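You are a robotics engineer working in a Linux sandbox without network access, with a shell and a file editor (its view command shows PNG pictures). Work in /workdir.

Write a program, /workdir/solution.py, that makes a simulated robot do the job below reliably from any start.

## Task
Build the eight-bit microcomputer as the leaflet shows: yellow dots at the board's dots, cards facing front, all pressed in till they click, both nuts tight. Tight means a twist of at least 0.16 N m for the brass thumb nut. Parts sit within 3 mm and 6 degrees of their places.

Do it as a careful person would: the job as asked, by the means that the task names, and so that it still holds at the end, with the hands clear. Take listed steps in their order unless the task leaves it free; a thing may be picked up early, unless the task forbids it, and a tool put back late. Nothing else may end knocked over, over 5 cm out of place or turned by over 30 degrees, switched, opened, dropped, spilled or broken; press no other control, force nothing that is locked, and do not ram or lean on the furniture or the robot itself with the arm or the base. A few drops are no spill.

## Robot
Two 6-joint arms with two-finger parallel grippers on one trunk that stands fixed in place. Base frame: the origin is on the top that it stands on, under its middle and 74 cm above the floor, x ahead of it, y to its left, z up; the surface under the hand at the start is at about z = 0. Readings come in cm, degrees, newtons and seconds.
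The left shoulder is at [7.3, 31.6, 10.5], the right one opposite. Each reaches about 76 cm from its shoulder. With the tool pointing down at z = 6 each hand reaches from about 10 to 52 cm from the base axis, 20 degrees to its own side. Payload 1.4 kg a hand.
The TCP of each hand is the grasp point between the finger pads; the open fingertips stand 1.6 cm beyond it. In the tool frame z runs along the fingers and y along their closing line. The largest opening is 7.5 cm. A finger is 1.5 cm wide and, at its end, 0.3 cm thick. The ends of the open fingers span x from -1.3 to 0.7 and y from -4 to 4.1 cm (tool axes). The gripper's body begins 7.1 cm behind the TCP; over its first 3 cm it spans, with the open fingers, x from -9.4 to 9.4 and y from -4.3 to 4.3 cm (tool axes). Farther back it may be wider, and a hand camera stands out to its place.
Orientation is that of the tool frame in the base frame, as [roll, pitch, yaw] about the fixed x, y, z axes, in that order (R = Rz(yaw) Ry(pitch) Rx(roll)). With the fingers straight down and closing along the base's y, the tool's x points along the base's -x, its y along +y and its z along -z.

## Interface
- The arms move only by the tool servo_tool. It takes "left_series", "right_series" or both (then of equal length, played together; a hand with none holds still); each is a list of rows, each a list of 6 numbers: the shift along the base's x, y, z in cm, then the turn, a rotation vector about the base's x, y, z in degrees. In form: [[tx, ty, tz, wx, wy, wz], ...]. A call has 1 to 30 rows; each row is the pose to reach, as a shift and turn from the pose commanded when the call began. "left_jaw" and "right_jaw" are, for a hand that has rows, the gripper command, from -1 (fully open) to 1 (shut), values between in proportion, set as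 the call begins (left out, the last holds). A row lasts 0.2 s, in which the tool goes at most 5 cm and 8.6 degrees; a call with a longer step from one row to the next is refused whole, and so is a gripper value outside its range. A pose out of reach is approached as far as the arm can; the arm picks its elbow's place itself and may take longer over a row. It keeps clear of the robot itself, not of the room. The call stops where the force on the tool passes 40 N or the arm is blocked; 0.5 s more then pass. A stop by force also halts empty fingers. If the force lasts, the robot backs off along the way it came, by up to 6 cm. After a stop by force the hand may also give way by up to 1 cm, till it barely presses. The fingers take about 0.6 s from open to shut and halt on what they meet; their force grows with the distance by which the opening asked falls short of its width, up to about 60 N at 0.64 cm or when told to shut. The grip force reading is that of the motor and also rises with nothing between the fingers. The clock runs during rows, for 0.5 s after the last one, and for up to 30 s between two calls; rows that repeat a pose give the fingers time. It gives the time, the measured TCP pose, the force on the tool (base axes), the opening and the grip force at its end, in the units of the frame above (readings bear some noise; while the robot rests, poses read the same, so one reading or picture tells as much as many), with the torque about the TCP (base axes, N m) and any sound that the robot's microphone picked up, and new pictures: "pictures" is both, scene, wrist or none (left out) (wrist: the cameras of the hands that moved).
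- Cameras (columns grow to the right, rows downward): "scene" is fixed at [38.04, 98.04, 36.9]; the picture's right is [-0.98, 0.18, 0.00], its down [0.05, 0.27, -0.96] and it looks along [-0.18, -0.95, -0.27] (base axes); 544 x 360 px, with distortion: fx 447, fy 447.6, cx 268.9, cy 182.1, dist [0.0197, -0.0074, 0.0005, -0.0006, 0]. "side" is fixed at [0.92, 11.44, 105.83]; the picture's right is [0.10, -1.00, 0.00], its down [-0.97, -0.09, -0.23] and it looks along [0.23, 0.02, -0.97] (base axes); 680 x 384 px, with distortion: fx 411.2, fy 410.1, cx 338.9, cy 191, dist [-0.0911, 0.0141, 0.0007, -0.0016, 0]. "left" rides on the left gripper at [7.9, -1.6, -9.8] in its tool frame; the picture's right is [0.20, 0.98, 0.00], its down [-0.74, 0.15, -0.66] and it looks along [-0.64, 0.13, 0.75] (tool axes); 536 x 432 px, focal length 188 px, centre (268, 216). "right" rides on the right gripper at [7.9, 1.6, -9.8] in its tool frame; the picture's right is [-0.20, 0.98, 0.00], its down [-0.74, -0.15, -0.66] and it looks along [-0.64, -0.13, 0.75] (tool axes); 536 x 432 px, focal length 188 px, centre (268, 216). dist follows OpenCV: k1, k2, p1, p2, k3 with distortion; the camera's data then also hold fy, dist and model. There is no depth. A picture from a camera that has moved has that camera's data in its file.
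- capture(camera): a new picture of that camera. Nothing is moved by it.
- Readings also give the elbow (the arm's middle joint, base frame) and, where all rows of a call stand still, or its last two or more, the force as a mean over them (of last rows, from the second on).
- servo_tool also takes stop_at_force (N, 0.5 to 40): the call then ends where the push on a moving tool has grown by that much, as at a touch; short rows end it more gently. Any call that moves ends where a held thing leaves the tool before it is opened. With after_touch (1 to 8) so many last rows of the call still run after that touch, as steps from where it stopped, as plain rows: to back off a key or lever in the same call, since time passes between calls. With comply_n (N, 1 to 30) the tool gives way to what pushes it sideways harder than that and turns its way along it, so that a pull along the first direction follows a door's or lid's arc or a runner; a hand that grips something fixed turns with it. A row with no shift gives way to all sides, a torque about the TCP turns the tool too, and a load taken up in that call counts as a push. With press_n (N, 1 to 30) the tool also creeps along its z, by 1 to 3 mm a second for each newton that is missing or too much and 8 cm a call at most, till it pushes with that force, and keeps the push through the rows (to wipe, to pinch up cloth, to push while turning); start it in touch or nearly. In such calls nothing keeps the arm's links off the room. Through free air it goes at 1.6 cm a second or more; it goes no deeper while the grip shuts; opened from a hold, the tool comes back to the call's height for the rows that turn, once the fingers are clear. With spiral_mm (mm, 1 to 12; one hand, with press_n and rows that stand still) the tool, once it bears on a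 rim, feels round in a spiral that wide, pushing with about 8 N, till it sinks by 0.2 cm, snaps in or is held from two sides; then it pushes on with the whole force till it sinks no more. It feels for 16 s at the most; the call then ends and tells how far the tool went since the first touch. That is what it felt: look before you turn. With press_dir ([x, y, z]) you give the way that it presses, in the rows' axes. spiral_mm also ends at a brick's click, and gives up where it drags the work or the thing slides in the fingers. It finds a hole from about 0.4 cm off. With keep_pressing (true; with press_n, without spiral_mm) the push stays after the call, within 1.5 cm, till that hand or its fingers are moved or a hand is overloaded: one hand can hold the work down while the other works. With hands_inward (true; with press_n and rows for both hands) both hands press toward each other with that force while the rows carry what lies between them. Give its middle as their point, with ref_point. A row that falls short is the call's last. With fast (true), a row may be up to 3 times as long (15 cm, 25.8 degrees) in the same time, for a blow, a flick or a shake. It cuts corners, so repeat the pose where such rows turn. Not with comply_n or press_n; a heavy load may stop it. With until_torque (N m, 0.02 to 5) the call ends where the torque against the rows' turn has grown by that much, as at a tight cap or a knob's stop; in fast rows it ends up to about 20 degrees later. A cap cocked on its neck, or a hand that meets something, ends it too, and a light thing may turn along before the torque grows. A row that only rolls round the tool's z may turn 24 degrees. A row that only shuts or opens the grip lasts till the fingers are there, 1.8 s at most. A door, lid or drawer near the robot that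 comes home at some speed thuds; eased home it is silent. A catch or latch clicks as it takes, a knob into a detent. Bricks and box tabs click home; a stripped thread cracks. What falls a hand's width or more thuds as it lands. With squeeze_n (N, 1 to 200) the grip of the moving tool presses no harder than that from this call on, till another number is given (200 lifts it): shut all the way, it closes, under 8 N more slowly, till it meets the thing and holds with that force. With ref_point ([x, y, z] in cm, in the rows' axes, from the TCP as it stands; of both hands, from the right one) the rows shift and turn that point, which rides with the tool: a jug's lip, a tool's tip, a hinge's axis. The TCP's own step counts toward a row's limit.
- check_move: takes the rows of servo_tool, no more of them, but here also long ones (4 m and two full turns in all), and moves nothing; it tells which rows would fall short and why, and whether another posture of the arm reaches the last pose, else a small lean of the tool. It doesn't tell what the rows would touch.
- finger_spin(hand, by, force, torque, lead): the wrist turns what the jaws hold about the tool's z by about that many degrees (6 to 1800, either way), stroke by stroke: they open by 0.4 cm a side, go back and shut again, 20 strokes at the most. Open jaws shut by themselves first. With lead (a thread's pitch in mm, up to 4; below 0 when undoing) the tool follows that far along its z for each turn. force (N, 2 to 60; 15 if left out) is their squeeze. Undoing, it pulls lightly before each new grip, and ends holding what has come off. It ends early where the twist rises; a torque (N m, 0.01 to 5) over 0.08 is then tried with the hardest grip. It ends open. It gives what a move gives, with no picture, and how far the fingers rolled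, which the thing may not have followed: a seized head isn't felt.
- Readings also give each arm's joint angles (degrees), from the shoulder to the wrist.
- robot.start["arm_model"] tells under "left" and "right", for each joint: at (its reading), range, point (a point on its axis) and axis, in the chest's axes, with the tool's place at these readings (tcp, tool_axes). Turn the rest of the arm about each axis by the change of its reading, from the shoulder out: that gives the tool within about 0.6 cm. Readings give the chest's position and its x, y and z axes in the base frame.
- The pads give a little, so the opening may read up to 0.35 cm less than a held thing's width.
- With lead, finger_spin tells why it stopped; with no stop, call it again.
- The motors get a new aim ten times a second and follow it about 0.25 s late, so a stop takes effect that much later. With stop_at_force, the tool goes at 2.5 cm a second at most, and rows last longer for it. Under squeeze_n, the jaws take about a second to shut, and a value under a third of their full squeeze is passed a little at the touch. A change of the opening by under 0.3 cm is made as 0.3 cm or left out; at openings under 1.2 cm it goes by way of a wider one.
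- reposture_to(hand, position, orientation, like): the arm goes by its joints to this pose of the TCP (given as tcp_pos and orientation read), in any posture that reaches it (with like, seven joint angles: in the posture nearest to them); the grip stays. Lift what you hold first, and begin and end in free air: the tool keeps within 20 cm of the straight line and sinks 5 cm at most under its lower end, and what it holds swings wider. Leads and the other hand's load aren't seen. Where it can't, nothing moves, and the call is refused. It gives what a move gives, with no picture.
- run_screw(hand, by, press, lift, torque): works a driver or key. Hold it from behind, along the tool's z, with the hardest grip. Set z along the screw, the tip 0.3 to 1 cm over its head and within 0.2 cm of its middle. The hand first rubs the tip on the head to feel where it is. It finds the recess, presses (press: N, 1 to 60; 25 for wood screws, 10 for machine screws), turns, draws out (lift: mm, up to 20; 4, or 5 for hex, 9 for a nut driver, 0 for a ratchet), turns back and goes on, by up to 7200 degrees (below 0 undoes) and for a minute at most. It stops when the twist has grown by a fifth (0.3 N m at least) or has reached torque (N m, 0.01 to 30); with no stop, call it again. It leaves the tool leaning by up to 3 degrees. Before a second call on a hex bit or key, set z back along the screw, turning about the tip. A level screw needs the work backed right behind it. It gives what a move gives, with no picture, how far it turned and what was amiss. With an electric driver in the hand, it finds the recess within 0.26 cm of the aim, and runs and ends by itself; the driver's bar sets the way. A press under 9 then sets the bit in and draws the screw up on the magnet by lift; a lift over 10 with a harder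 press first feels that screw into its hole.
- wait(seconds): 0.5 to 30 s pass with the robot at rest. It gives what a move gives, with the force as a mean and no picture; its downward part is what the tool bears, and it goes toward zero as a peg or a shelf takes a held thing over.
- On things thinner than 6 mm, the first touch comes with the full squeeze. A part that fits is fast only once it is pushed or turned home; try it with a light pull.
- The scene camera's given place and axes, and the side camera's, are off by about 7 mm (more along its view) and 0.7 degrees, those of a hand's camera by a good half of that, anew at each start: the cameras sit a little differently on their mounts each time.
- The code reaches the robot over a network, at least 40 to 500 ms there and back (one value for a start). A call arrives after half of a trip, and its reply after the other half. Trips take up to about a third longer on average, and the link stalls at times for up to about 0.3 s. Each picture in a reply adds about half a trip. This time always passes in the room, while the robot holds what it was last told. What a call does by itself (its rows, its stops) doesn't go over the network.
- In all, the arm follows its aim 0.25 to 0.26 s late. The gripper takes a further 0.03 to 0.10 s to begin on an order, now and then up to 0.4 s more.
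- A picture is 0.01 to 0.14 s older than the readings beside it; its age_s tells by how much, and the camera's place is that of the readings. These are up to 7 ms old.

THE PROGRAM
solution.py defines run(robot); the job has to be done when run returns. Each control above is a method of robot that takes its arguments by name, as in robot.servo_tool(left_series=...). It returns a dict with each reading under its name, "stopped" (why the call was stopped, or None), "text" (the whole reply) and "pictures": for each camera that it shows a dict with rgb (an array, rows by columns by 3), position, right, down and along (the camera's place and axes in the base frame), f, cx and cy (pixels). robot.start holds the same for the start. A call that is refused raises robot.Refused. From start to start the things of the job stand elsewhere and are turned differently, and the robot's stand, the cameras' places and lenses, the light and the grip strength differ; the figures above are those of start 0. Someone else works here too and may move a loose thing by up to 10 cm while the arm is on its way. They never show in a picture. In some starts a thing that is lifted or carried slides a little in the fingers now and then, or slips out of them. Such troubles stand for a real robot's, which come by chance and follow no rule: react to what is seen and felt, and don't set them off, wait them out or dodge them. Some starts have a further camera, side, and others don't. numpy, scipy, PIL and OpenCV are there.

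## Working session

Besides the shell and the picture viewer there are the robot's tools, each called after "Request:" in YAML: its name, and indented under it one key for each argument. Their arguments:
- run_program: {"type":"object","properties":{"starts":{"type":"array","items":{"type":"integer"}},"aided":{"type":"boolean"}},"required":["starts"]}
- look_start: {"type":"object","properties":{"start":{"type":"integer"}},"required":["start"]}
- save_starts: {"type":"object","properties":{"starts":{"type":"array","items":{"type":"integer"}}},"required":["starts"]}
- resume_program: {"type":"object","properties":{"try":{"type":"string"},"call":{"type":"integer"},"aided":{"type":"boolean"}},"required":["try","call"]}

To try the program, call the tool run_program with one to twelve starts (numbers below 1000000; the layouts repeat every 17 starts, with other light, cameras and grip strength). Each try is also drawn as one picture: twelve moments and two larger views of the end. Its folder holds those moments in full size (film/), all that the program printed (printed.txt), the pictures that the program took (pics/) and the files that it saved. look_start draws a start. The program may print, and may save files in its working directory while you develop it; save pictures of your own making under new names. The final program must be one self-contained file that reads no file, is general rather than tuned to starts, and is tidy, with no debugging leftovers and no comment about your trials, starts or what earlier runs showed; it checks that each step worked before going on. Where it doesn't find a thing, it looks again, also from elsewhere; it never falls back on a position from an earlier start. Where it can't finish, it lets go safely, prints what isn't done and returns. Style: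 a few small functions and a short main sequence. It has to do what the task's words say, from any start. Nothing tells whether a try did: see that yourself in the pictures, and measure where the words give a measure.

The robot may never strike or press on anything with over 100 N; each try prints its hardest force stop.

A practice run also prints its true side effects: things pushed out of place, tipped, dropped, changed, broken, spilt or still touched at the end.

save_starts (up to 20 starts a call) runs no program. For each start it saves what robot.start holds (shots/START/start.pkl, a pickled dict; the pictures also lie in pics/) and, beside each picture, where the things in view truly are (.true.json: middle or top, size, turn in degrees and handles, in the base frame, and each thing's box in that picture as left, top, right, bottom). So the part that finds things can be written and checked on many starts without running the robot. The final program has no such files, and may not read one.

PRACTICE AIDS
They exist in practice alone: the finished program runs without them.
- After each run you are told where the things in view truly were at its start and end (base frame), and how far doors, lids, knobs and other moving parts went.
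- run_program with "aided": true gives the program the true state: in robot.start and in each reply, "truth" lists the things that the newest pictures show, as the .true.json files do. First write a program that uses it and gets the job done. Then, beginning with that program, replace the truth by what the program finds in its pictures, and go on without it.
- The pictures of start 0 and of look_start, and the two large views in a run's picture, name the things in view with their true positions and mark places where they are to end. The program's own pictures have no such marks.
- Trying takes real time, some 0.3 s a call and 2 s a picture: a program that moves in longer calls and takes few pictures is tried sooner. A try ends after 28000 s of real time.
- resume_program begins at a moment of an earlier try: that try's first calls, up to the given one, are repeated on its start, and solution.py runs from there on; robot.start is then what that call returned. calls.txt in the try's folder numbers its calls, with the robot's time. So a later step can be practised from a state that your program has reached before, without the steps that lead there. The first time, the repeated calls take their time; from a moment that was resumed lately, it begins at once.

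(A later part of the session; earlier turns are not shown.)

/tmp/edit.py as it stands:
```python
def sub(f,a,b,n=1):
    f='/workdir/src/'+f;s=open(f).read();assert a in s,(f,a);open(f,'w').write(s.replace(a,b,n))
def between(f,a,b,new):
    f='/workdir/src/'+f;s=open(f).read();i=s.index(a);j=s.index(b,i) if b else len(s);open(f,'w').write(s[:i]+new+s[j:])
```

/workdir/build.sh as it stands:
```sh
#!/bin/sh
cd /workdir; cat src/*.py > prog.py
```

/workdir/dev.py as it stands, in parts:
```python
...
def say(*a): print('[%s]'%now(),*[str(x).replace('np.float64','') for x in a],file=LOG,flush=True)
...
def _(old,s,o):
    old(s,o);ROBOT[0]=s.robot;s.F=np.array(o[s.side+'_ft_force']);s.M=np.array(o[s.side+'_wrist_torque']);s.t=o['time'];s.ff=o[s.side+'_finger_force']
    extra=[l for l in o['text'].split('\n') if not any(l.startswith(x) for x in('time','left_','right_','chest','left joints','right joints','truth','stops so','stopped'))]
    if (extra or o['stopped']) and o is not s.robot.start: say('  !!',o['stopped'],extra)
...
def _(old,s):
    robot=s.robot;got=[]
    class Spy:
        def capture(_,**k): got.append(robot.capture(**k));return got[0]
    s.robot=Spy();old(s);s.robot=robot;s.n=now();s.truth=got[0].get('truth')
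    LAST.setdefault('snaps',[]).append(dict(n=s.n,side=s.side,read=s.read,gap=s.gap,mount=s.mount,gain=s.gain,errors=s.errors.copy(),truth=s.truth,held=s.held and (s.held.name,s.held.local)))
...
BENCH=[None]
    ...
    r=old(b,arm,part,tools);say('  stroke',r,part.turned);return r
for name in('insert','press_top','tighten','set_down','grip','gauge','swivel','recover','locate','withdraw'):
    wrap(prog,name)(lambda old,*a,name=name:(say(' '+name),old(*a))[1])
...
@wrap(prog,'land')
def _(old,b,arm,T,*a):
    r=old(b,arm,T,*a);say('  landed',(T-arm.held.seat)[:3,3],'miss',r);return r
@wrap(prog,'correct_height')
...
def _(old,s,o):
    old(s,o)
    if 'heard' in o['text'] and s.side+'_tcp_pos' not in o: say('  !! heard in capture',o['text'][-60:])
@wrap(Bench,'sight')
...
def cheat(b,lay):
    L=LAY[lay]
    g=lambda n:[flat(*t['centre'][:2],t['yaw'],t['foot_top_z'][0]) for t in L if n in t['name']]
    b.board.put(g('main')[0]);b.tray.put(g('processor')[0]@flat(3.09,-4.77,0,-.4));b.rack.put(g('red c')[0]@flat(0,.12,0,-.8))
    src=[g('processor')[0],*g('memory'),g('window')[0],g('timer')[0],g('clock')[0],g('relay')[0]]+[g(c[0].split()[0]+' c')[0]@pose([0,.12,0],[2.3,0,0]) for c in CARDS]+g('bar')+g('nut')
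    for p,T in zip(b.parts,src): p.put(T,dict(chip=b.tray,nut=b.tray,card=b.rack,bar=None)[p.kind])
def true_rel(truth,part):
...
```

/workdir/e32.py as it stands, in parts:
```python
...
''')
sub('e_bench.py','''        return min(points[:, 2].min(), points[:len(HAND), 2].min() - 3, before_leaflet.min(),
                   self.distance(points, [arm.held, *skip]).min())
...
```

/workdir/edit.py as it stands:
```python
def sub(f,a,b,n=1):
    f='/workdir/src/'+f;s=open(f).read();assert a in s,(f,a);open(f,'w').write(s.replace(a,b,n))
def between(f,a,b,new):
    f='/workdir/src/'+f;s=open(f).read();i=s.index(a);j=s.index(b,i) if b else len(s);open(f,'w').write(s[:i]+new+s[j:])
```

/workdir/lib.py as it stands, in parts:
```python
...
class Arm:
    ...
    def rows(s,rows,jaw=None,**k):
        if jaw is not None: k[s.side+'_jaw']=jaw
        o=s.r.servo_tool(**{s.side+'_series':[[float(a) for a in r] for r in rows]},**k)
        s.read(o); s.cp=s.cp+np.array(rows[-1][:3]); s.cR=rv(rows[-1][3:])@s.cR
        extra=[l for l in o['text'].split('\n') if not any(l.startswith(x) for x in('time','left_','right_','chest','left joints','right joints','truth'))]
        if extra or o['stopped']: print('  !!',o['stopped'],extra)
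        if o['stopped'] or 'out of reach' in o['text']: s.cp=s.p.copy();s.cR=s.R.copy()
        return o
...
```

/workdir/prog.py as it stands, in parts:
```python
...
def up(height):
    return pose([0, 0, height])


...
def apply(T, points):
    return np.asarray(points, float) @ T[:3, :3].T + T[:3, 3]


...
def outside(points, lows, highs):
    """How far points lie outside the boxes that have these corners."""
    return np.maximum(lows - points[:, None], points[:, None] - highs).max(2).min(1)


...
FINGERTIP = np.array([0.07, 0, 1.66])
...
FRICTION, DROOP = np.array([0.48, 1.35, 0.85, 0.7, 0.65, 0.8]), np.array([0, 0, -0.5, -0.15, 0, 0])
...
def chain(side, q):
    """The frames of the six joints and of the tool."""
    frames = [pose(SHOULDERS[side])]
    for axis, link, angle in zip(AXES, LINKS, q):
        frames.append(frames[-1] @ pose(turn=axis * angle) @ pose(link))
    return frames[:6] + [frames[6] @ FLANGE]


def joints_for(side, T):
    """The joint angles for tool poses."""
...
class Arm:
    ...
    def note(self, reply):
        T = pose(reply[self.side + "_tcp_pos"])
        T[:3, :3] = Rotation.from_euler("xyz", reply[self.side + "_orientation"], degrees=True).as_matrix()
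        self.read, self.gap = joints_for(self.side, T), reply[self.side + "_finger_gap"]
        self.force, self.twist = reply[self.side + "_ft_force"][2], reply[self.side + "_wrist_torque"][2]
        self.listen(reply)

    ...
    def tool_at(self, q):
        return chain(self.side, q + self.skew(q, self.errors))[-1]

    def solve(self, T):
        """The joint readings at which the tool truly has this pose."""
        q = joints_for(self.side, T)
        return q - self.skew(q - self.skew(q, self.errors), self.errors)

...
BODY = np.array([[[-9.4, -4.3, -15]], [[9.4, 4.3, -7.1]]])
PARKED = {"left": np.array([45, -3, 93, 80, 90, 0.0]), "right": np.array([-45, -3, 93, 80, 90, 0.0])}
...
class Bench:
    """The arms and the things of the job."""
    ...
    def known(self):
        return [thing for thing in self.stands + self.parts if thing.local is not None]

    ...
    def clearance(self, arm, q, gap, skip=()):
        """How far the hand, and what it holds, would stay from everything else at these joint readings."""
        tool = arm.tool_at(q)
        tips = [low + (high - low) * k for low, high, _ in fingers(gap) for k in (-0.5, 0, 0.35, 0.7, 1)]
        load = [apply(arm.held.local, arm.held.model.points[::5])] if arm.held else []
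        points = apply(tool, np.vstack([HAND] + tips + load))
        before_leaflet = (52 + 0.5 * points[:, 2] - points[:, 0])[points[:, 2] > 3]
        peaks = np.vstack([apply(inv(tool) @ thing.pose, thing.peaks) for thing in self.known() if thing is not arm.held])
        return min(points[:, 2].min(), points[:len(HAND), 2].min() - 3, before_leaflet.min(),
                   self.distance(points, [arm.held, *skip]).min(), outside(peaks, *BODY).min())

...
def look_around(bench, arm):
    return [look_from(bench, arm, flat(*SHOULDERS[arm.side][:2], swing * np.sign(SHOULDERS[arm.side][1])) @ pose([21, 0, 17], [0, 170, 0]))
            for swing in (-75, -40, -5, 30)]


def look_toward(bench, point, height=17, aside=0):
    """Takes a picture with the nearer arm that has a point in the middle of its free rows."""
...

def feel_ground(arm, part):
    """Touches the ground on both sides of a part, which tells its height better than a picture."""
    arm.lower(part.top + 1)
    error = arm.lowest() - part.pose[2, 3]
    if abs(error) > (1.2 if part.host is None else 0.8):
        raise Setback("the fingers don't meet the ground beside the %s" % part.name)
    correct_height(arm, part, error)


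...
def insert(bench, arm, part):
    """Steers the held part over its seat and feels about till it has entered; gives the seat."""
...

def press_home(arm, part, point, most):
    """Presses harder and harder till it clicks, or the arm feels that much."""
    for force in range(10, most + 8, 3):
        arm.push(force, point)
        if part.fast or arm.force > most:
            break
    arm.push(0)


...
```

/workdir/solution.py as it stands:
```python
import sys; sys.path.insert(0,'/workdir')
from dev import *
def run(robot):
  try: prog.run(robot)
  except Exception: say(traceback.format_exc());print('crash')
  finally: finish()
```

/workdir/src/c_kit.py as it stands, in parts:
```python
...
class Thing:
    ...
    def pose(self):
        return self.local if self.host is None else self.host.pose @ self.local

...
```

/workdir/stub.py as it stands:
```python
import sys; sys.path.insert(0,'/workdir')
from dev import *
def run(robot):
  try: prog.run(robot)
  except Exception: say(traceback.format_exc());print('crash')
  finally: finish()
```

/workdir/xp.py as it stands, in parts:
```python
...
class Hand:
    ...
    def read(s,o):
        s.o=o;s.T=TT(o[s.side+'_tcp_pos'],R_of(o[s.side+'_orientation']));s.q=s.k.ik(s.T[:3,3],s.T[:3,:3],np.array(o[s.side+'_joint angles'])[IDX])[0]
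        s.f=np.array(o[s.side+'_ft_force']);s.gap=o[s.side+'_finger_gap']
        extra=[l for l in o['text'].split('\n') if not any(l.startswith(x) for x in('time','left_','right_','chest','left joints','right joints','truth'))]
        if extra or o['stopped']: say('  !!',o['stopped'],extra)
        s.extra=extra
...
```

Request:
run_program:
  starts: [120,123,124,125,126,127,128,129,131,132,133,135]
  aided: true

```text
start 120: the program ran to its end; ended at 6 s after 4 calls; force stops 0; side effects: none; picture: runs/032_start120/film.png
truly, at the start (base frame, cm): green main board middle [28.7, 2.4, 4.9], turned -93.0 degrees; hold-down bar middle [49.0, 20.5, 0.5], turned -5.0 degrees; white processor chip middle [42.6, -18.8, 0.8], turned -90.0 degrees; black memory chip middle [33.0, -25.5, 0.8], turned -90.0 degrees; black memory chip middle [37.8, -18.4, 0.8], turned -90.0 degrees; grey window chip middle [28.2, -18.3, 0.8], turned -90.0 degrees; purple timer chip middle [37.8, -25.6, 0.8], turned -90.0 degrees; silver clock module middle [42.6, -26.2, 0.9], turned -90.0 degrees; blue relay middle [28.2, -25.5, 1.3], turned -90.0 degrees; red circuit card middle [27.6, 37.0, 3.9], turned -102.0 degrees; yellow circuit card middle [19.3, 38.8, 3.9], turned -102.0 degrees; blue circuit card middle [35.8, 35.2, 3.9], turned -102.0 degrees; white circuit card middle [31.7, 36.1, 3.9], turned -102.0 degrees; black circuit card middle [23.4, 37.9, 3.9], turned -102.0 degrees; brass thumb nut middle [47.4, -25.4, 1.1], turned -90.0 degrees; brass thumb nut middle [47.4, -18.2, 1.1], turned -90.0 degrees
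truly, at the end (base frame, cm): green main board middle [28.7, 2.4, 4.9], turned -93.0 degrees; hold-down bar middle [49.0, 20.5, 0.5], turned -5.0 degrees; white processor chip middle [42.6, -18.8, 0.8], turned -90.0 degrees; black memory chip middle [33.0, -25.5, 0.8], turned -90.0 degrees; black memory chip middle [37.8, -18.4, 0.8], turned -90.0 degrees; grey window chip middle [28.2, -18.3, 0.8], turned -90.0 degrees; purple timer chip middle [37.8, -25.6, 0.8], turned -90.0 degrees; silver clock module middle [42.6, -26.2, 0.9], turned -90.0 degrees; blue relay middle [28.2, -25.5, 1.3], turned -90.0 degrees; red circuit card middle [27.6, 37.0, 3.9], turned -102.0 degrees; yellow circuit card middle [19.3, 38.8, 3.9], turned -102.0 degrees; blue circuit card middle [35.8, 35.2, 3.9], turned -102.0 degrees; white circuit card middle [31.7, 36.1, 3.9], turned -102.0 degrees; black circuit card middle [23.4, 37.9, 3.9], turned -102.0 degrees; brass thumb nut middle [47.4, -25.4, 1.1], turned -90.0 degrees; brass thumb nut middle [47.4, -18.2, 1.1], turned -90.0 degrees
crash

start 123: the program ran to its end; ended at 5 s after 4 calls; force stops 0; side effects: none; picture: runs/032_start123/film.png
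truly, at the start (base frame, cm): green main board middle [29.9, 17.7, 4.9], turned -83.0 degrees; hold-down bar middle [46.4, 16.1, 0.5], turned -11.0 degrees; white processor chip middle [36.3, -8.7, 0.8], turned -88.0 degrees; black memory chip middle [26.9, -15.8, 0.8], turned -88.0 degrees; black memory chip middle [31.5, -8.5, 0.8], turned -88.0 degrees; grey window chip middle [21.9, -8.8, 0.8], turned -88.0 degrees; purple timer chip middle [31.7, -15.7, 0.8], turned -88.0 degrees; silver clock module middle [36.5, -16.1, 0.9], turned -88.0 degrees; blue relay middle [22.1, -16.0, 1.3], turned -88.0 degrees; red circuit card middle [41.2, 44.2, 3.9], turned -82.0 degrees; yellow circuit card middle [32.9, 42.9, 3.9], turned -82.0 degrees; blue circuit card middle [49.5, 45.4, 3.9], turned -82.0 degrees; white circuit card middle [45.4, 44.8, 3.9], turned -82.0 degrees; black circuit card middle [37.1, 43.5, 3.9], turned -82.0 degrees; brass thumb nut middle [41.3, -15.1, 1.1], turned -88.0 degrees; brass thumb nut middle [41.0, -7.9, 1.1], turned -88.0 degrees
truly, at the end (base frame, cm): green main board middle [29.9, 17.7, 4.9], turned -83.0 degrees; hold-down bar middle [46.4, 16.1, 0.5], turned -11.0 degrees; white processor chip middle [36.3, -8.7, 0.8], turned -88.0 degrees; black memory chip middle [26.9, -15.8, 0.8], turned -88.0 degrees; black memory chip middle [31.5, -8.5, 0.8], turned -88.0 degrees; grey window chip middle [21.9, -8.8, 0.8], turned -88.0 degrees; purple timer chip middle [31.7, -15.7, 0.8], turned -88.0 degrees; silver clock module middle [36.5, -16.1, 0.9], turned -88.0 degrees; blue relay middle [22.1, -16.0, 1.3], turned -88.0 degrees; red circuit card middle [41.2, 44.2, 3.9], turned -82.0 degrees; yellow circuit card middle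 [32.9, 42.9, 3.9], turned -82.0 degrees; blue circuit card middle [49.5, 45.4, 3.9], turned -82.0 degrees; white circuit card middle [45.4, 44.8, 3.9], turned -82.0 degrees; black circuit card middle [37.1, 43.5, 3.9], turned -82.0 degrees; brass thumb nut middle [41.3, -15.1, 1.1], turned -88.0 degrees; brass thumb nut middle [41.0, -7.9, 1.1], turned -88.0 degrees
crash

start 124: the program ran to its end; ended at 7 s after 4 calls; force stops 0; side effects: none; picture: runs/032_start124/film.png
truly, at the start (base frame, cm): green main board middle [23.0, 14.2, 4.9], turned -88.0 degrees; hold-down bar middle [29.8, 30.4, 0.5], turned -88.0 degrees; white processor chip middle [34.0, -7.5, 0.8], turned -90.0 degrees; black memory chip middle [24.5, -14.4, 0.8], turned -90.0 degrees; black memory chip middle [29.2, -7.2, 0.8], turned -90.0 degrees; grey window chip middle [19.6, -7.2, 0.8], turned -90.0 degrees; purple timer chip middle [29.3, -14.4, 0.8], turned -90.0 degrees; silver clock module middle [34.1, -14.9, 0.9], turned -90.0 degrees; blue relay middle [19.7, -14.4, 1.3], turned -90.0 degrees; red circuit card middle [28.0, 43.1, 3.9], turned -108.0 degrees; yellow circuit card middle [20.0, 45.8, 3.9], turned -108.0 degrees; blue circuit card middle [36.0, 40.5, 3.9], turned -108.0 degrees; white circuit card middle [32.0, 41.8, 3.9], turned -108.0 degrees; black circuit card middle [24.0, 44.4, 3.9], turned -108.0 degrees; brass thumb nut middle [38.9, -14.1, 1.1], turned -90.0 degrees; brass thumb nut middle [38.8, -6.9, 1.1], turned -90.0 degrees
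truly, at the end (base frame, cm): green main board middle [23.0, 14.2, 4.9], turned -88.0 degrees; hold-down bar middle [29.8, 30.4, 0.5], turned -88.0 degrees; white processor chip middle [34.0, -7.5, 0.8], turned -90.0 degrees; black memory chip middle [24.5, -14.4, 0.8], turned -90.0 degrees; black memory chip middle [29.2, -7.2, 0.8], turned -90.0 degrees; grey window chip middle [19.6, -7.2, 0.8], turned -90.0 degrees; purple timer chip middle [29.3, -14.4, 0.8], turned -90.0 degrees; silver clock module middle [34.1, -14.9, 0.9], turned -90.0 degrees; blue relay middle [19.7, -14.4, 1.3], turned -90.0 degrees; red circuit card middle [28.0, 43.1, 3.9], turned -108.0 degrees; yellow circuit card middle [20.0, 45.8, 3.9], turned -108.0 degrees; blue circuit card middle [36.0, 40.5, 3.9], turned -108.0 degrees; white circuit card middle [32.0, 41.8, 3.9], turned -108.0 degrees; black circuit card middle [24.0, 44.4, 3.9], turned -108.0 degrees; brass thumb nut middle [38.9, -14.1, 1.1], turned -90.0 degrees; brass thumb nut middle [38.8, -6.9, 1.1], turned -90.0 degrees
crash

start 125: the program ran to its end; ended at 5 s after 4 calls; force stops 0; side effects: none; picture: runs/032_start125/film.png
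truly, at the start (base frame, cm): green main board middle [25.3, 15.7, 4.9], turned 180.0 degrees; hold-down bar middle [28.9, 53.0, 0.5], turned -81.0 degrees; white processor chip middle [32.7, -6.7, 0.8], turned -77.0 degrees; black memory chip middle [24.9, -15.5, 0.8], turned -77.0 degrees; black memory chip middle [27.9, -7.4, 0.8], turned -77.0 degrees; grey window chip middle [18.6, -9.5, 0.8], turned -77.0 degrees; purple timer chip middle [29.5, -14.4, 0.8], turned -77.0 degrees; silver clock module middle [34.3, -13.9, 0.9], turned -77.0 degrees; blue relay middle [20.2, -16.5, 1.3], turned -77.0 degrees; red circuit card middle [35.3, 39.0, 3.9], turned -110.0 degrees; yellow circuit card middle [27.4, 41.9, 3.9], turned -110.0 degrees; blue circuit card middle [43.2, 36.1, 3.9], turned -110.0 degrees; white circuit card middle [39.3, 37.5, 3.9], turned -110.0 degrees; black circuit card middle [31.4, 40.4, 3.9], turned -110.0 degrees; brass thumb nut middle [38.9, -12.1, 1.1], turned -77.0 degrees; brass thumb nut middle [37.3, -5.1, 1.1], turned -77.0 degrees
truly, at the end (base frame, cm): green main board middle [25.3, 15.7, 4.9], turned 180.0 degrees; hold-down bar middle [28.9, 53.0, 0.5], turned -81.0 degrees; white processor chip middle [32.7, -6.7, 0.8], turned -77.0 degrees; black memory chip middle [24.9, -15.5, 0.8], turned -77.0 degrees; black memory chip middle [27.9, -7.4, 0.8], turned -77.0 degrees; grey window chip middle [18.6, -9.5, 0.8], turned -77.0 degrees; purple timer chip middle [29.5, -14.4, 0.8], turned -77.0 degrees; silver clock module middle [34.3, -13.9, 0.9], turned -77.0 degrees; blue relay middle [20.2, -16.5, 1.3], turned -77.0 degrees; red circuit card middle [35.3, 39.0, 3.9], turned -110.0 degrees; yellow circuit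 card middle [27.4, 41.9, 3.9], turned -110.0 degrees; blue circuit card middle [43.2, 36.1, 3.9], turned -110.0 degrees; white circuit card middle [39.3, 37.5, 3.9], turned -110.0 degrees; black circuit card middle [31.4, 40.4, 3.9], turned -110.0 degrees; brass thumb nut middle [38.9, -12.1, 1.1], turned -77.0 degrees; brass thumb nut middle [37.3, -5.1, 1.1], turned -77.0 degrees
crash

start 126: the program ran to its end; ended at 5 s after 4 calls; force stops 0; side effects: none; picture: runs/032_start126/film.png
truly, at the start (base frame, cm): green main board middle [31.0, 21.5, 4.9], turned 14.0 degrees; hold-down bar middle [38.1, 38.9, 0.5], turned -76.0 degrees; white processor chip middle [29.0, -0.2, 0.8], turned -89.0 degrees; black memory chip middle [19.6, -7.3, 0.8], turned -89.0 degrees; black memory chip middle [24.2, 0.0, 0.8], turned -89.0 degrees; grey window chip middle [14.6, -0.2, 0.8], turned -89.0 degrees; purple timer chip middle [24.4, -7.1, 0.8], turned -89.0 degrees; silver clock module middle [29.2, -7.6, 0.9], turned -89.0 degrees; blue relay middle [14.8, -7.4, 1.3], turned -89.0 degrees; red circuit card middle [19.8, 54.3, 3.9], turned -78.0 degrees; yellow circuit card middle [11.6, 52.6, 3.9], turned -78.0 degrees; blue circuit card middle [28.1, 56.0, 3.9], turned -78.0 degrees; white circuit card middle [24.0, 55.2, 3.9], turned -78.0 degrees; black circuit card middle [15.7, 53.4, 3.9], turned -78.0 degrees; brass thumb nut middle [33.9, -6.7, 1.1], turned -89.0 degrees; brass thumb nut middle [33.8, 0.5, 1.1], turned -89.0 degrees
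truly, at the end (base frame, cm): green main board middle [31.0, 21.5, 4.9], turned 14.0 degrees; hold-down bar middle [38.1, 38.9, 0.5], turned -76.0 degrees; white processor chip middle [29.0, -0.2, 0.8], turned -89.0 degrees; black memory chip middle [19.6, -7.3, 0.8], turned -89.0 degrees; black memory chip middle [24.2, 0.0, 0.8], turned -89.0 degrees; grey window chip middle [14.6, -0.2, 0.8], turned -89.0 degrees; purple timer chip middle [24.4, -7.1, 0.8], turned -89.0 degrees; silver clock module middle [29.2, -7.6, 0.9], turned -89.0 degrees; blue relay middle [14.8, -7.4, 1.3], turned -89.0 degrees; red circuit card middle [19.8, 54.3, 3.9], turned -78.0 degrees; yellow circuit card middle [11.6, 52.6, 3.9], turned -78.0 degrees; blue circuit card middle [28.1, 56.0, 3.9], turned -78.0 degrees; white circuit card middle [24.0, 55.2, 3.9], turned -78.0 degrees; black circuit card middle [15.7, 53.4, 3.9], turned -78.0 degrees; brass thumb nut middle [33.9, -6.7, 1.1], turned -89.0 degrees; brass thumb nut middle [33.8, 0.5, 1.1], turned -89.0 degrees
crash

start 127: the program ran to its end; ended at 6 s after 4 calls; force stops 0; side effects: none; picture: runs/032_start127/film.png
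truly, at the start (base frame, cm): green main board middle [29.2, 12.5, 4.9], turned -90.0 degrees; hold-down bar middle [47.0, 33.0, 0.5], turned 0.0 degrees; white processor chip middle [37.8, -14.9, 0.8], turned -90.0 degrees; black memory chip middle [28.1, -21.7, 0.8], turned -90.0 degrees; black memory chip middle [33.0, -14.5, 0.8], turned -90.0 degrees; grey window chip middle [23.4, -14.4, 0.8], turned -90.0 degrees; purple timer chip middle [32.9, -21.7, 0.8], turned -90.0 degrees; silver clock module middle [37.7, -22.3, 0.9], turned -90.0 degrees; blue relay middle [23.3, -21.6, 1.3], turned -90.0 degrees; red circuit card middle [30.9, 38.3, 3.9], turned -61.0 degrees; yellow circuit card middle [23.6, 34.2, 3.9], turned -61.0 degrees; blue circuit card middle [38.3, 42.3, 3.9], turned -61.0 degrees; white circuit card middle [34.6, 40.3, 3.9], turned -61.0 degrees; black circuit card middle [27.2, 36.2, 3.9], turned -61.0 degrees; brass thumb nut middle [42.5, -21.5, 1.1], turned -90.0 degrees; brass thumb nut middle [42.6, -14.3, 1.1], turned -90.0 degrees
truly, at the end (base frame, cm): green main board middle [29.2, 12.5, 4.9], turned -90.0 degrees; hold-down bar middle [47.0, 33.0, 0.5], turned 0.0 degrees; white processor chip middle [37.8, -14.9, 0.8], turned -90.0 degrees; black memory chip middle [28.1, -21.7, 0.8], turned -90.0 degrees; black memory chip middle [33.0, -14.5, 0.8], turned -90.0 degrees; grey window chip middle [23.4, -14.4, 0.8], turned -90.0 degrees; purple timer chip middle [32.9, -21.7, 0.8], turned -90.0 degrees; silver clock module middle [37.7, -22.3, 0.9], turned -90.0 degrees; blue relay middle [23.3, -21.6, 1.3], turned -90.0 degrees; red circuit card middle [30.9, 38.3, 3.9], turned -61.0 degrees; yellow circuit card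 middle [23.6, 34.2, 3.9], turned -61.0 degrees; blue circuit card middle [38.3, 42.3, 3.9], turned -61.0 degrees; white circuit card middle [34.6, 40.3, 3.9], turned -61.0 degrees; black circuit card middle [27.2, 36.2, 3.9], turned -61.0 degrees; brass thumb nut middle [42.5, -21.5, 1.1], turned -90.0 degrees; brass thumb nut middle [42.6, -14.3, 1.1], turned -90.0 degrees
crash

start 128: the program ran to its end; ended at 6 s after 4 calls; force stops 0; side effects: none; picture: runs/032_start128/film.png
truly, at the start (base frame, cm): green main board middle [32.3, -4.1, 4.9], turned -89.0 degrees; hold-down bar middle [13.2, 6.5, 0.5], turned -19.0 degrees; white processor chip middle [37.5, -28.9, 0.8], turned -83.0 degrees; black memory chip middle [28.7, -36.8, 0.8], turned -83.0 degrees; black memory chip middle [32.6, -29.1, 0.8], turned -83.0 degrees; grey window chip middle [23.1, -30.2, 0.8], turned -83.0 degrees; purple timer chip middle [33.5, -36.2, 0.8], turned -83.0 degrees; silver clock module middle [38.3, -36.2, 0.9], turned -83.0 degrees; blue relay middle [24.0, -37.3, 1.3], turned -83.0 degrees; red circuit card middle [33.1, 23.9, 3.9], turned -74.0 degrees; yellow circuit card middle [25.0, 21.6, 3.9], turned -74.0 degrees; blue circuit card middle [41.2, 26.2, 3.9], turned -74.0 degrees; white circuit card middle [37.1, 25.1, 3.9], turned -74.0 degrees; black circuit card middle [29.0, 22.8, 3.9], turned -74.0 degrees; brass thumb nut middle [43.0, -34.9, 1.1], turned -83.0 degrees; brass thumb nut middle [42.2, -27.7, 1.1], turned -83.0 degrees
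truly, at the end (base frame, cm): green main board middle [32.3, -4.1, 4.9], turned -89.0 degrees; hold-down bar middle [13.2, 6.5, 0.5], turned -19.0 degrees; white processor chip middle [37.5, -28.9, 0.8], turned -83.0 degrees; black memory chip middle [28.7, -36.8, 0.8], turned -83.0 degrees; black memory chip middle [32.6, -29.1, 0.8], turned -83.0 degrees; grey window chip middle [23.1, -30.2, 0.8], turned -83.0 degrees; purple timer chip middle [33.5, -36.2, 0.8], turned -83.0 degrees; silver clock module middle [38.3, -36.2, 0.9], turned -83.0 degrees; blue relay middle [24.0, -37.3, 1.3], turned -83.0 degrees; red circuit card middle [33.1, 23.9, 3.9], turned -74.0 degrees; yellow circuit card middle [25.0, 21.6, 3.9], turned -74.0 degrees; blue circuit card middle [41.2, 26.2, 3.9], turned -74.0 degrees; white circuit card middle [37.1, 25.1, 3.9], turned -74.0 degrees; black circuit card middle [29.0, 22.8, 3.9], turned -74.0 degrees; brass thumb nut middle [43.0, -34.9, 1.1], turned -83.0 degrees; brass thumb nut middle [42.2, -27.7, 1.1], turned -83.0 degrees
crash

start 129: the program ran to its end; ended at 6 s after 4 calls; force stops 0; side effects: none; picture: runs/032_start129/film.png
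truly, at the start (base frame, cm): green main board middle [34.4, 15.1, 4.9], turned -87.0 degrees; hold-down bar middle [33.2, 32.3, 0.5], turned -89.0 degrees; white processor chip middle [35.4, -9.3, 0.8], turned -86.0 degrees; black memory chip middle [26.3, -16.8, 0.8], turned -86.0 degrees; black memory chip middle [30.5, -9.3, 0.8], turned -86.0 degrees; grey window chip middle [21.0, -10.0, 0.8], turned -86.0 degrees; purple timer chip middle [31.1, -16.5, 0.8], turned -86.0 degrees; silver clock module middle [35.9, -16.7, 0.9], turned -86.0 degrees; blue relay middle [21.5, -17.2, 1.3], turned -86.0 degrees; red circuit card middle [19.9, 44.7, 3.9], turned -75.0 degrees; yellow circuit card middle [11.8, 42.5, 3.9], turned -75.0 degrees; blue circuit card middle [28.0, 46.9, 3.9], turned -75.0 degrees; white circuit card middle [23.9, 45.8, 3.9], turned -75.0 degrees; black circuit card middle [15.8, 43.6, 3.9], turned -75.0 degrees; brass thumb nut middle [40.6, -15.6, 1.1], turned -86.0 degrees; brass thumb nut middle [40.1, -8.4, 1.1], turned -86.0 degrees
truly, at the end (base frame, cm): green main board middle [34.4, 15.1, 4.9], turned -87.0 degrees; hold-down bar middle [33.2, 32.3, 0.5], turned -89.0 degrees; white processor chip middle [35.4, -9.3, 0.8], turned -86.0 degrees; black memory chip middle [26.3, -16.8, 0.8], turned -86.0 degrees; black memory chip middle [30.5, -9.3, 0.8], turned -86.0 degrees; grey window chip middle [21.0, -10.0, 0.8], turned -86.0 degrees; purple timer chip middle [31.1, -16.5, 0.8], turned -86.0 degrees; silver clock module middle [35.9, -16.7, 0.9], turned -86.0 degrees; blue relay middle [21.5, -17.2, 1.3], turned -86.0 degrees; red circuit card middle [19.9, 44.7, 3.9], turned -75.0 degrees; yellow circuit card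 middle [11.8, 42.5, 3.9], turned -75.0 degrees; blue circuit card middle [28.0, 46.9, 3.9], turned -75.0 degrees; white circuit card middle [23.9, 45.8, 3.9], turned -75.0 degrees; black circuit card middle [15.8, 43.6, 3.9], turned -75.0 degrees; brass thumb nut middle [40.6, -15.6, 1.1], turned -86.0 degrees; brass thumb nut middle [40.1, -8.4, 1.1], turned -86.0 degrees
crash

start 131: the program ran to its end; ended at 6 s after 4 calls; force stops 0; side effects: none; picture: runs/032_start131/film.png
truly, at the start (base frame, cm): green main board middle [37.3, -5.2, 4.9], turned -79.0 degrees; hold-down bar middle [15.6, 21.1, 0.5], turned -177.0 degrees; white processor chip middle [33.8, -30.8, 0.8], turned -93.0 degrees; black memory chip middle [23.9, -37.1, 0.8], turned -93.0 degrees; black memory chip middle [29.0, -30.2, 0.8], turned -93.0 degrees; grey window chip middle [19.4, -29.7, 0.8], turned -93.0 degrees; purple timer chip middle [28.7, -37.3, 0.8], turned -93.0 degrees; silver clock module middle [33.4, -38.2, 0.9], turned -93.0 degrees; blue relay middle [19.1, -36.9, 1.3], turned -93.0 degrees; red circuit card middle [41.9, 25.0, 3.9], turned -75.0 degrees; yellow circuit card middle [33.8, 22.8, 3.9], turned -75.0 degrees; blue circuit card middle [50.0, 27.1, 3.9], turned -75.0 degrees; white circuit card middle [45.9, 26.0, 3.9], turned -75.0 degrees; black circuit card middle [37.8, 23.9, 3.9], turned -75.0 degrees; brass thumb nut middle [38.3, -37.6, 1.1], turned -93.0 degrees; brass thumb nut middle [38.6, -30.4, 1.1], turned -93.0 degrees
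truly, at the end (base frame, cm): green main board middle [37.3, -5.2, 4.9], turned -79.0 degrees; hold-down bar middle [15.6, 21.1, 0.5], turned -177.0 degrees; white processor chip middle [33.8, -30.8, 0.8], turned -93.0 degrees; black memory chip middle [23.9, -37.1, 0.8], turned -93.0 degrees; black memory chip middle [29.0, -30.2, 0.8], turned -93.0 degrees; grey window chip middle [19.4, -29.7, 0.8], turned -93.0 degrees; purple timer chip middle [28.7, -37.3, 0.8], turned -93.0 degrees; silver clock module middle [33.4, -38.2, 0.9], turned -93.0 degrees; blue relay middle [19.1, -36.9, 1.3], turned -93.0 degrees; red circuit card middle [41.9, 25.0, 3.9], turned -75.0 degrees; yellow circuit card middle [33.8, 22.8, 3.9], turned -75.0 degrees; blue circuit card middle [50.0, 27.1, 3.9], turned -75.0 degrees; white circuit card middle [45.9, 26.0, 3.9], turned -75.0 degrees; black circuit card middle [37.8, 23.9, 3.9], turned -75.0 degrees; brass thumb nut middle [38.3, -37.6, 1.1], turned -93.0 degrees; brass thumb nut middle [38.6, -30.4, 1.1], turned -93.0 degrees
crash

start 132: the program ran to its end; ended at 6 s after 4 calls; force stops 0; side effects: none; picture: runs/032_start132/film.png
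truly, at the start (base frame, cm): green main board middle [36.4, -6.9, 4.9], turned -88.0 degrees; hold-down bar middle [14.3, 10.1, 0.5], turned -73.0 degrees; white processor chip middle [36.4, -30.1, 0.8], turned -92.0 degrees; black memory chip middle [26.6, -36.5, 0.8], turned -92.0 degrees; black memory chip middle [31.7, -29.5, 0.8], turned -92.0 degrees; grey window chip middle [22.1, -29.2, 0.8], turned -92.0 degrees; purple timer chip middle [31.4, -36.7, 0.8], turned -92.0 degrees; silver clock module middle [36.1, -37.5, 0.9], turned -92.0 degrees; blue relay middle [21.8, -36.4, 1.3], turned -92.0 degrees; red circuit card middle [41.1, 26.3, 3.9], turned -73.0 degrees; yellow circuit card middle [33.1, 23.7, 3.9], turned -73.0 degrees; blue circuit card middle [49.1, 28.8, 3.9], turned -73.0 degrees; white circuit card middle [45.1, 27.5, 3.9], turned -73.0 degrees; black circuit card middle [37.1, 25.0, 3.9], turned -73.0 degrees; brass thumb nut middle [41.0, -36.9, 1.1], turned -92.0 degrees; brass thumb nut middle [41.3, -29.7, 1.1], turned -92.0 degrees
truly, at the end (base frame, cm): green main board middle [36.4, -6.9, 4.9], turned -88.0 degrees; hold-down bar middle [14.3, 10.1, 0.5], turned -73.0 degrees; white processor chip middle [36.4, -30.1, 0.8], turned -92.0 degrees; black memory chip middle [26.6, -36.5, 0.8], turned -92.0 degrees; black memory chip middle [31.7, -29.5, 0.8], turned -92.0 degrees; grey window chip middle [22.1, -29.2, 0.8], turned -92.0 degrees; purple timer chip middle [31.4, -36.7, 0.8], turned -92.0 degrees; silver clock module middle [36.1, -37.5, 0.9], turned -92.0 degrees; blue relay middle [21.8, -36.4, 1.3], turned -92.0 degrees; red circuit card middle [41.1, 26.3, 3.9], turned -73.0 degrees; yellow circuit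 card middle [33.1, 23.7, 3.9], turned -73.0 degrees; blue circuit card middle [49.1, 28.8, 3.9], turned -73.0 degrees; white circuit card middle [45.1, 27.5, 3.9], turned -73.0 degrees; black circuit card middle [37.1, 25.0, 3.9], turned -73.0 degrees; brass thumb nut middle [41.0, -36.9, 1.1], turned -92.0 degrees; brass thumb nut middle [41.3, -29.7, 1.1], turned -92.0 degrees
crash

start 133: the program ran to its end; ended at 6 s after 4 calls; force stops 0; side effects: none; picture: runs/032_start133/film.png
truly, at the start (base frame, cm): green main board middle [34.0, 1.2, 4.9], turned 101.0 degrees; hold-down bar middle [8.8, 12.2, 0.5], turned -19.0 degrees; white processor chip middle [36.2, -23.5, 0.8], turned -93.0 degrees; black memory chip middle [26.2, -29.7, 0.8], turned -93.0 degrees; black memory chip middle [31.4, -22.8, 0.8], turned -93.0 degrees; grey window chip middle [21.8, -22.3, 0.8], turned -93.0 degrees; purple timer chip middle [31.0, -30.0, 0.8], turned -93.0 degrees; silver clock module middle [35.8, -30.9, 0.9], turned -93.0 degrees; blue relay middle [21.4, -29.5, 1.3], turned -93.0 degrees; red circuit card middle [28.7, 27.8, 3.9], turned -117.0 degrees; yellow circuit card middle [21.2, 31.6, 3.9], turned -117.0 degrees; blue circuit card middle [36.2, 24.0, 3.9], turned -117.0 degrees; white circuit card middle [32.5, 25.9, 3.9], turned -117.0 degrees; black circuit card middle [25.0, 29.7, 3.9], turned -117.0 degrees; brass thumb nut middle [40.6, -30.3, 1.1], turned -93.0 degrees; brass thumb nut middle [41.0, -23.1, 1.1], turned -93.0 degrees
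truly, at the end (base frame, cm): green main board middle [34.0, 1.2, 4.9], turned 101.0 degrees; hold-down bar middle [8.8, 12.2, 0.5], turned -19.0 degrees; white processor chip middle [36.2, -23.5, 0.8], turned -93.0 degrees; black memory chip middle [26.2, -29.7, 0.8], turned -93.0 degrees; black memory chip middle [31.4, -22.8, 0.8], turned -93.0 degrees; grey window chip middle [21.8, -22.3, 0.8], turned -93.0 degrees; purple timer chip middle [31.0, -30.0, 0.8], turned -93.0 degrees; silver clock module middle [35.8, -30.9, 0.9], turned -93.0 degrees; blue relay middle [21.4, -29.5, 1.3], turned -93.0 degrees; red circuit card middle [28.7, 27.8, 3.9], turned -117.0 degrees; yellow circuit card middle [21.2, 31.6, 3.9], turned -117.0 degrees; blue circuit card middle [36.2, 24.0, 3.9], turned -117.0 degrees; white circuit card middle [32.5, 25.9, 3.9], turned -117.0 degrees; black circuit card middle [25.0, 29.7, 3.9], turned -117.0 degrees; brass thumb nut middle [40.6, -30.3, 1.1], turned -93.0 degrees; brass thumb nut middle [41.0, -23.1, 1.1], turned -93.0 degrees
crash

start 135: the program ran to its end; ended at 6 s after 4 calls; force stops 0; side effects: none; picture: runs/032_start135/film.png
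truly, at the start (base frame, cm): green main board middle [23.1, -5.9, 4.9], turned -8.0 degrees; hold-down bar middle [32.0, 14.0, 0.5], turned 92.0 degrees; white processor chip middle [30.8, -25.7, 0.8], turned -83.0 degrees; black memory chip middle [22.1, -33.6, 0.8], turned -83.0 degrees; black memory chip middle [26.0, -25.8, 0.8], turned -83.0 degrees; grey window chip middle [16.5, -27.0, 0.8], turned -83.0 degrees; purple timer chip middle [26.8, -33.0, 0.8], turned -83.0 degrees; silver clock module middle [31.7, -33.0, 0.9], turned -83.0 degrees; blue relay middle [17.3, -34.1, 1.3], turned -83.0 degrees; red circuit card middle [35.0, 26.1, 3.9], turned -94.0 degrees; yellow circuit card middle [26.6, 26.7, 3.9], turned -94.0 degrees; blue circuit card middle [43.4, 25.5, 3.9], turned -94.0 degrees; white circuit card middle [39.2, 25.8, 3.9], turned -94.0 degrees; black circuit card middle [30.8, 26.4, 3.9], turned -94.0 degrees; brass thumb nut middle [36.4, -31.6, 1.1], turned -83.0 degrees; brass thumb nut middle [35.5, -24.5, 1.1], turned -83.0 degrees
truly, at the end (base frame, cm): green main board middle [23.1, -5.9, 4.9], turned -8.0 degrees; hold-down bar middle [32.0, 14.0, 0.5], turned 92.0 degrees; white processor chip middle [30.8, -25.7, 0.8], turned -83.0 degrees; black memory chip middle [22.1, -33.6, 0.8], turned -83.0 degrees; black memory chip middle [26.0, -25.8, 0.8], turned -83.0 degrees; grey window chip middle [16.5, -27.0, 0.8], turned -83.0 degrees; purple timer chip middle [26.8, -33.0, 0.8], turned -83.0 degrees; silver clock module middle [31.7, -33.0, 0.9], turned -83.0 degrees; blue relay middle [17.3, -34.1, 1.3], turned -83.0 degrees; red circuit card middle [35.0, 26.1, 3.9], turned -94.0 degrees; yellow circuit card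 middle [26.6, 26.7, 3.9], turned -94.0 degrees; blue circuit card middle [43.4, 25.5, 3.9], turned -94.0 degrees; white circuit card middle [39.2, 25.8, 3.9], turned -94.0 degrees; black circuit card middle [30.8, 26.4, 3.9], turned -94.0 degrees; brass thumb nut middle [36.4, -31.6, 1.1], turned -83.0 degrees; brass thumb nut middle [35.5, -24.5, 1.1], turned -83.0 degrees
crash
```

```bash
cd /workdir && tail -8 runs/032_start120/log.txt; cat > e35.py <<'EOF'
from edit import *
sub('e_bench.py','''        peaks = np.vstack([apply(inv(tool) @ thing.pose, thing.peaks) for thing in self.known() if thing is not arm.held])
''','''        peaks = [outside(apply(inv(tool) @ thing.pose, thing.peaks), *BODY).min() for thing in self.known()]
''')
sub('e_bench.py','''outside(peaks, *BODY).min())''','''*peaks)''')
EOF
python e35.py; sed -i 's/\.min() for thing in self.known()\]$/.min() for thing in self.known() if thing is not arm.held]/' src/e_bench.py; ./build.sh; grep -n "peaks" prog.py
```

```text
  File "/workdir/prog.py", line 811, in clearance
    peaks = np.vstack([apply(inv(tool) @ thing.pose, thing.peaks) for thing in self.known() if thing is not arm.held])
    return _nx.concatenate(arrs, 0, dtype=dtype, casting=casting)
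           ~~~~~~~~~~~~~~~^^^^^^^^^^^^^^^^^^^^^^^^^^^^^^^^^^^^^^^
ValueError: need at least one array to concatenate

[4] END real 2 cpu 1
326:        self.peaks = np.vstack([high for _, high, _ in solids])
811:        peaks = [outside(apply(inv(tool) @ thing.pose, thing.peaks), *BODY).min() for thing in self.known() if thing is not arm.held]
813:                   self.distance(points, [arm.held, *skip]).min(), *peaks)
```

```bash
cd /workdir && cat > smoke.py <<'EOF'
# kinematic fake robot: catches Python errors in the main flow. usage: smoke.py LAYOUT [p_fail]
import os,sys;os.makedirs('/tmp/smoke',exist_ok=True);os.chdir('/tmp/smoke');sys.path.insert(0,'/workdir')
import dev,prog,random,glob
from dev import *
from PIL import Image
lay=int(sys.argv[1]);PF=float(sys.argv[2]) if len(sys.argv)>2 else 0
class Fake:
    class Refused(Exception): pass
    def __init__(s):
        s.q={k:PARKED[k].copy() for k in PARKED};s.cmd={k:chain(k,s.q[k])[-1] for k in s.q};s.gap=dict(left=7.5,right=7.5);s._n=1;s.tw=0;s.start=s.reply()
    def reply(s,text='',stopped=None):
        o=dict(text=text,stopped=stopped,time=0);s._n+=1
        for k in s.q:
            T=chain(k,s.q[k])[-1];o|={k+'_tcp_pos':T[:3,3],k+'_orientation':Rotation.from_matrix(T[:3,:3]).as_euler('xyz',True),k+'_finger_gap':s.gap[k],k+'_ft_force':[0,0,0],k+'_wrist_torque':[0,0,s.tw],k+'_finger_force':0}
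        return o
    def check_move(s,**k): return s.reply()
    def reposture_to(s,hand,**k): s.cmd[hand]=chain(hand,s.q[hand])[-1];return s.reply()
    def capture(s,camera): return s.reply()|dict(pictures={camera:dict(rgb=np.array(Image.open('/workdir/start0/pics/000_%s.png'%camera).convert('RGB')))})
    def servo_tool(s,**k):
        side='left' if 'left_series' in k else 'right';rows=np.array(k[side+'_series']);b=BENCH[0];arm=b.arms[side=='right'];p=arm.work;text=''
        assert len(rows)<=30
        d=np.diff(np.vstack([np.zeros(6),rows]),axis=0);assert norm(d[:,:3],axis=1).max()<5
        T=pose(turn=rows[-1,3:])@s.cmd[side];T[:3,3]=s.cmd[side][:3,3]+rows[-1,:3];s.cmd[side]=T
        e=joints_for(side,T)-DROOP;s.q[side]=q=np.clip(s.q[side],e-FRICTION,e+FRICTION)
        st=[f.name for f in traceback.extract_stack()];P=arm.tool_at(q);low=0
        if arm.held:
            rel=(inv(b.board.pose@p.seat)@P@p.local)[:3,3]
            if 'gauge' in st: low=p.depth+p.rest[2]-rel[2]
            elif 'insert' in st or 'place' in st: low=(0 if p.kind=='bar' else p.depth-.3)-rel[2]
            elif 'set_down' in st: low=(.8 if p.kind=='card' else 0)-(P@p.local)[2,3]
        elif 'feel_ground' in st: low=p.pose[2,3]-apply(P,FINGERTIP)[2]
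        if low>0: s.q[side]=arm.solve(up(low)@P)
        if 'press_home' in st and random.random()<.2: text='heard: click'
        if side+'_jaw' in k: s.gap[side]=3.75*(1-k[side+'_jaw']) or p.width
        s.tw=.5*('stroke' in st and p.turned>2100)
        if p and random.random()<PF: return s.reply('',random.choice(['stopped by force','held thing left the tool']))
        return s.reply(text)
real=prog.survey
def survey(b):
    BENCH[0]=b
    try: real(b) if len(sys.argv)>3 else [prog.look_around(b,a) for a in b.arms]
    except Setback as e: print('survey',e)
    cheat(b,lay);b.rack.home=b.rack.pose
prog.survey=survey
Bench.see_stand=Bench.see_part=lambda *a:True;Bench.see_held=lambda *a:None;prog.sort_cards=lambda *a:None;dev.save=lambda b:None
if len(sys.argv)<4:
    prog.confirm=lambda b,t,g:prog.look_toward(b,g[:3,3])
    def loose(b,parts,points):
        for p in parts:
            prog.look_toward(b,points[0],12)
            if p.host is None and p.source: p.host,p.local=p.source
    prog.find_loose=loose
r=Fake();prog.run(r);print('calls',r._n,[p.name for p in BENCH[0].parts if not p.done]);os.system('grep SETBACK log.txt | cut -d" " -f3- | sort | uniq -c')
EOF
(OMP_NUM_THREADS=1 timeout 500 python smoke.py 4 2>&1 | tail -20)
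```

```text
  File "/workdir/dev.py", line 71, in _
    try: return old(b,part)
                ~~~^^^^^^^^
  File "/workdir/prog.py", line 1470, in fit
    place(bench, part.host, part)
    ~~~~~^^^^^^^^^^^^^^^^^^^^^^^^
  File "/workdir/prog.py", line 1452, in place
    seat = insert(bench, arm, part)
  File "/workdir/dev.py", line 12, in <lambda>
    setattr(cls,name,lambda *a,**k:f(old,*a,**k));return f
                                   ~^^^^^^^^^^^^
  File "/workdir/dev.py", line 67, in <lambda>
    wrap(prog,name)(lambda old,*a,name=name:(say(' '+name),old(*a))[1])
                                                           ~~~^^^^
  File "/workdir/prog.py", line 1360, in insert
    miss = land(bench, arm, pose(aside) @ mouth, 0.3, 0.09, watch=part.kind != "bar")  # its holes blend with the studs
  File "/workdir/dev.py", line 12, in <lambda>
    setattr(cls,name,lambda *a,**k:f(old,*a,**k));return f
                                   ~^^^^^^^^^^^^
TypeError: _() got an unexpected keyword argument 'watch'
```

```bash
cd /workdir && python - <<'EOF'
s=open('dev.py').read()
s=s.replace("""def _(old,b,arm,T,*a):
    r=old(b,arm,T,*a);""","""def _(old,b,arm,T,*a,**k):
    r=old(b,arm,T,*a,**k);""")
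s=s.replace("""    r=old(b,arm,T,*a,**k);say('  landed',(T-arm.held.seat)[:3,3],'miss',r);return r""","""    r=old(b,arm,T,*a,**k);say('  landed',(T-arm.held.seat)[:3,3],'miss',r,'true',true_rel(getattr(arm,'truth',None),arm.held));return r""")
open('dev.py','w').write(s)
EOF
(OMP_NUM_THREADS=1 timeout 550 python smoke.py 4 2>&1 | tail -20); tail -5 /tmp/smoke/log.txt;  (OMP_NUM_THREADS=1 timeout 550 python smoke.py 7 0.004 2>&1 | tail -20)
```

```text
     10 the processor does not enter
Stopped: the processor does not enter. Not fitted: processor, first memory chip, second memory chip, window chip, timer, clock, relay, red card, yellow card, blue card, white card, black card, bar, back nut, front nut.
calls 1375 ['processor', 'first memory chip', 'second memory chip', 'window chip', 'timer', 'clock', 'relay', 'red card', 'yellow card', 'blue card', 'white card', 'black card', 'bar', 'back nut', 'front nut']
[1370]   !! None ['']
[1371]   !! None ['']
[1372]   !! None ['']
[1373]   !! None ['']
[1374]   !! None ['']
      1 in recover the left arm was stopped by force
      1 the left arm was held thing left the tool
      1 the left arm was stopped by force
      7 the processor does not enter
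Stopped: the processor does not enter. Not fitted: processor, first memory chip, second memory chip, window chip, timer, clock, relay, red card, yellow card, blue card, white card, black card, bar, back nut, front nut.
calls 1076 ['processor', 'first memory chip', 'second memory chip', 'window chip', 'timer', 'clock', 'relay', 'red card', 'yellow card', 'blue card', 'white card', 'black card', 'bar', 'back nut', 'front nut']
```

```bash
cd /workdir && grep -v '!!' /tmp/smoke/log.txt | sed -n 1,40p | cut -c1-160
```

```text
[20] FIT processor real 0 cpu 1
[23]  plan processor left tilt 5 [-49.38  29.44  89.6   57.77  86.15 -50.27] None 0.9s
[28]  grip
[31]    settle 1 [0. 0. 0.] [ 0. -0.  0.] bias [0. 0. 0. 0. 0. 0.]
[32]   height -0.06
[38]    settle 6 [-0.05  0.06 -0.16] [-0.2   0.17  0.02] bias [ 0.   -0.57 -1.59  1.36  0.   -0.  ]
[41]    settle 2 [-0.02  0.02 -0.12] [-0.15  0.12  0.01] bias [ 0.   -0.76 -1.7   1.4   0.   -0.  ]
[44]    grip 5.2 0
[45]  insert
[48]  gauge
[57]    settle 4 [0.09 0.01 0.09] [ 0.21  0.04 -0.02] bias [ 0.   -0.07 -0.14 -0.    0.    0.  ]
[60]    push 8 [0 0 0] [-1.11  0.14 -0.  ]
[61]   landed [0.5  0.   0.36] miss [-0.97  0.4   0.  ] true None
[61]   height -0.00
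[67]    settle 2 [ 0. -0.  0.] [-0.  0.  0.] bias [ 0. -0.  0. -0.  0.  0.]
[70]    push 8 [0 0 0] [-1.12  0.14 -0.  ]
[71]   landed [0.   0.   0.36] miss [-1.06  0.42 -0.3 ] true None
[76]    settle 1 [ 0. -0.  0.] [-0.  0.  0.] bias [ 0. -0.  0. -0.  0.  0.]
[79]    push 8 [0 0 0] [-1.12  0.14 -0.  ]
[80]   landed [0.   0.   0.36] miss [-1.06  0.42 -0.3 ] true None
[85]    settle 1 [ 0. -0.  0.] [ 0.  0. -0.] bias [ 0. -0.  0. -0.  0.  0.]
[88]    push 8 [0 0 0] [-1.12  0.14 -0.  ]
[89]   landed [0.   0.13 0.36] miss [-1.06  0.41 -0.3 ] true None
[94]    settle 1 [-0. -0.  0.] [-0.  0.  0.] bias [ 0. -0.  0. -0.  0.  0.]
[97]    push 8 [0 0 0] [-1.12  0.15 -0.  ]
[98]   landed [ 0.   -0.13  0.36] miss [-1.06  0.42 -0.3 ] true None
[103]    settle 1 [ 0. -0. -0.] [-0.  0.  0.] bias [ 0. -0.  0. -0.  0.  0.]
[106]    push 8 [0 0 0] [-1.11  0.14 -0.  ]
[107]   landed [-0.13  0.    0.36] miss [-1.06  0.42 -0.3 ] true None
[112]    settle 1 [0. 0. 0.] [0. 0. 0.] bias [ 0. -0.  0. -0.  0.  0.]
[115]    push 8 [0 0 0] [-1.12  0.14 -0.  ]
[116]   landed [0.13 0.   0.36] miss [-1.06  0.41 -0.3 ] true None
[121]    settle 1 [ 0. -0. -0.] [ 0.  0. -0.] bias [ 0. -0.  0. -0.  0.  0.]
[124]    push 8 [0 0 0] [-1.12  0.13 -0.  ]
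[125]   landed [0.   0.26 0.36] miss [-1.07  0.41 -0.3 ] true None
[130]    settle 1 [-0. -0.  0.] [-0.  0.  0.] bias [ 0. -0.  0. -0.  0.  0.]
[133]    push 8 [0 0 0] [-1.12  0.15 -0.  ]
[134]   landed [ 0.   -0.26  0.36] miss [-1.06  0.42 -0.3 ] true None
[136] SETBACK the processor does not enter
[136]  recover
```

```bash
cd /workdir && python - <<'EOF'
s=open('smoke.py').read()
s=s.replace("s.q[side]=q=np.clip(s.q[side],e-FRICTION,e+FRICTION)\n        st=[f.name for f in traceback.extract_stack()];","st=[f.name for f in traceback.extract_stack()];s.q[side]=q=s.q[side] if 'push' in st else np.clip(s.q[side],e-FRICTION,e+FRICTION)\n        ")
open('smoke.py','w').write(s)
EOF
(OMP_NUM_THREADS=1 timeout 550 python smoke.py 4 2>&1 | tail -20); grep -v '!!' /tmp/smoke/log.txt | tail -5;  (OMP_NUM_THREADS=1 timeout 550 python smoke.py 7 0.004 2>&1 | tail -20); (OMP_NUM_THREADS=1 timeout 250 python smoke.py 0 0 real 2>&1 | tail -20)
```

```text
      1 the processor did not click
calls 1328 []
[1306]    settle 1 [-0.01 -0.03 -0.  ] [-0.    0.    0.11] bias [-0.11  2.01  0.   -0.   -0.36 -1.12]
[1309]    grip 2.34 0
[1313]    turn 0.5 [-0.48 -1.35  0.35  0.55  0.27  0.8 ] 2.34
[1319]   stroke True 2592
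[1320]  withdraw
      2 the left arm was held thing left the tool
      3 the left arm was stopped by force
calls 1367 []
survey the board is not to be seen
calls 1368 []
```

```bash
cd /workdir && cp prog.py prog_033.py && cp stub.py solution.py
```

```text
(no output)
```

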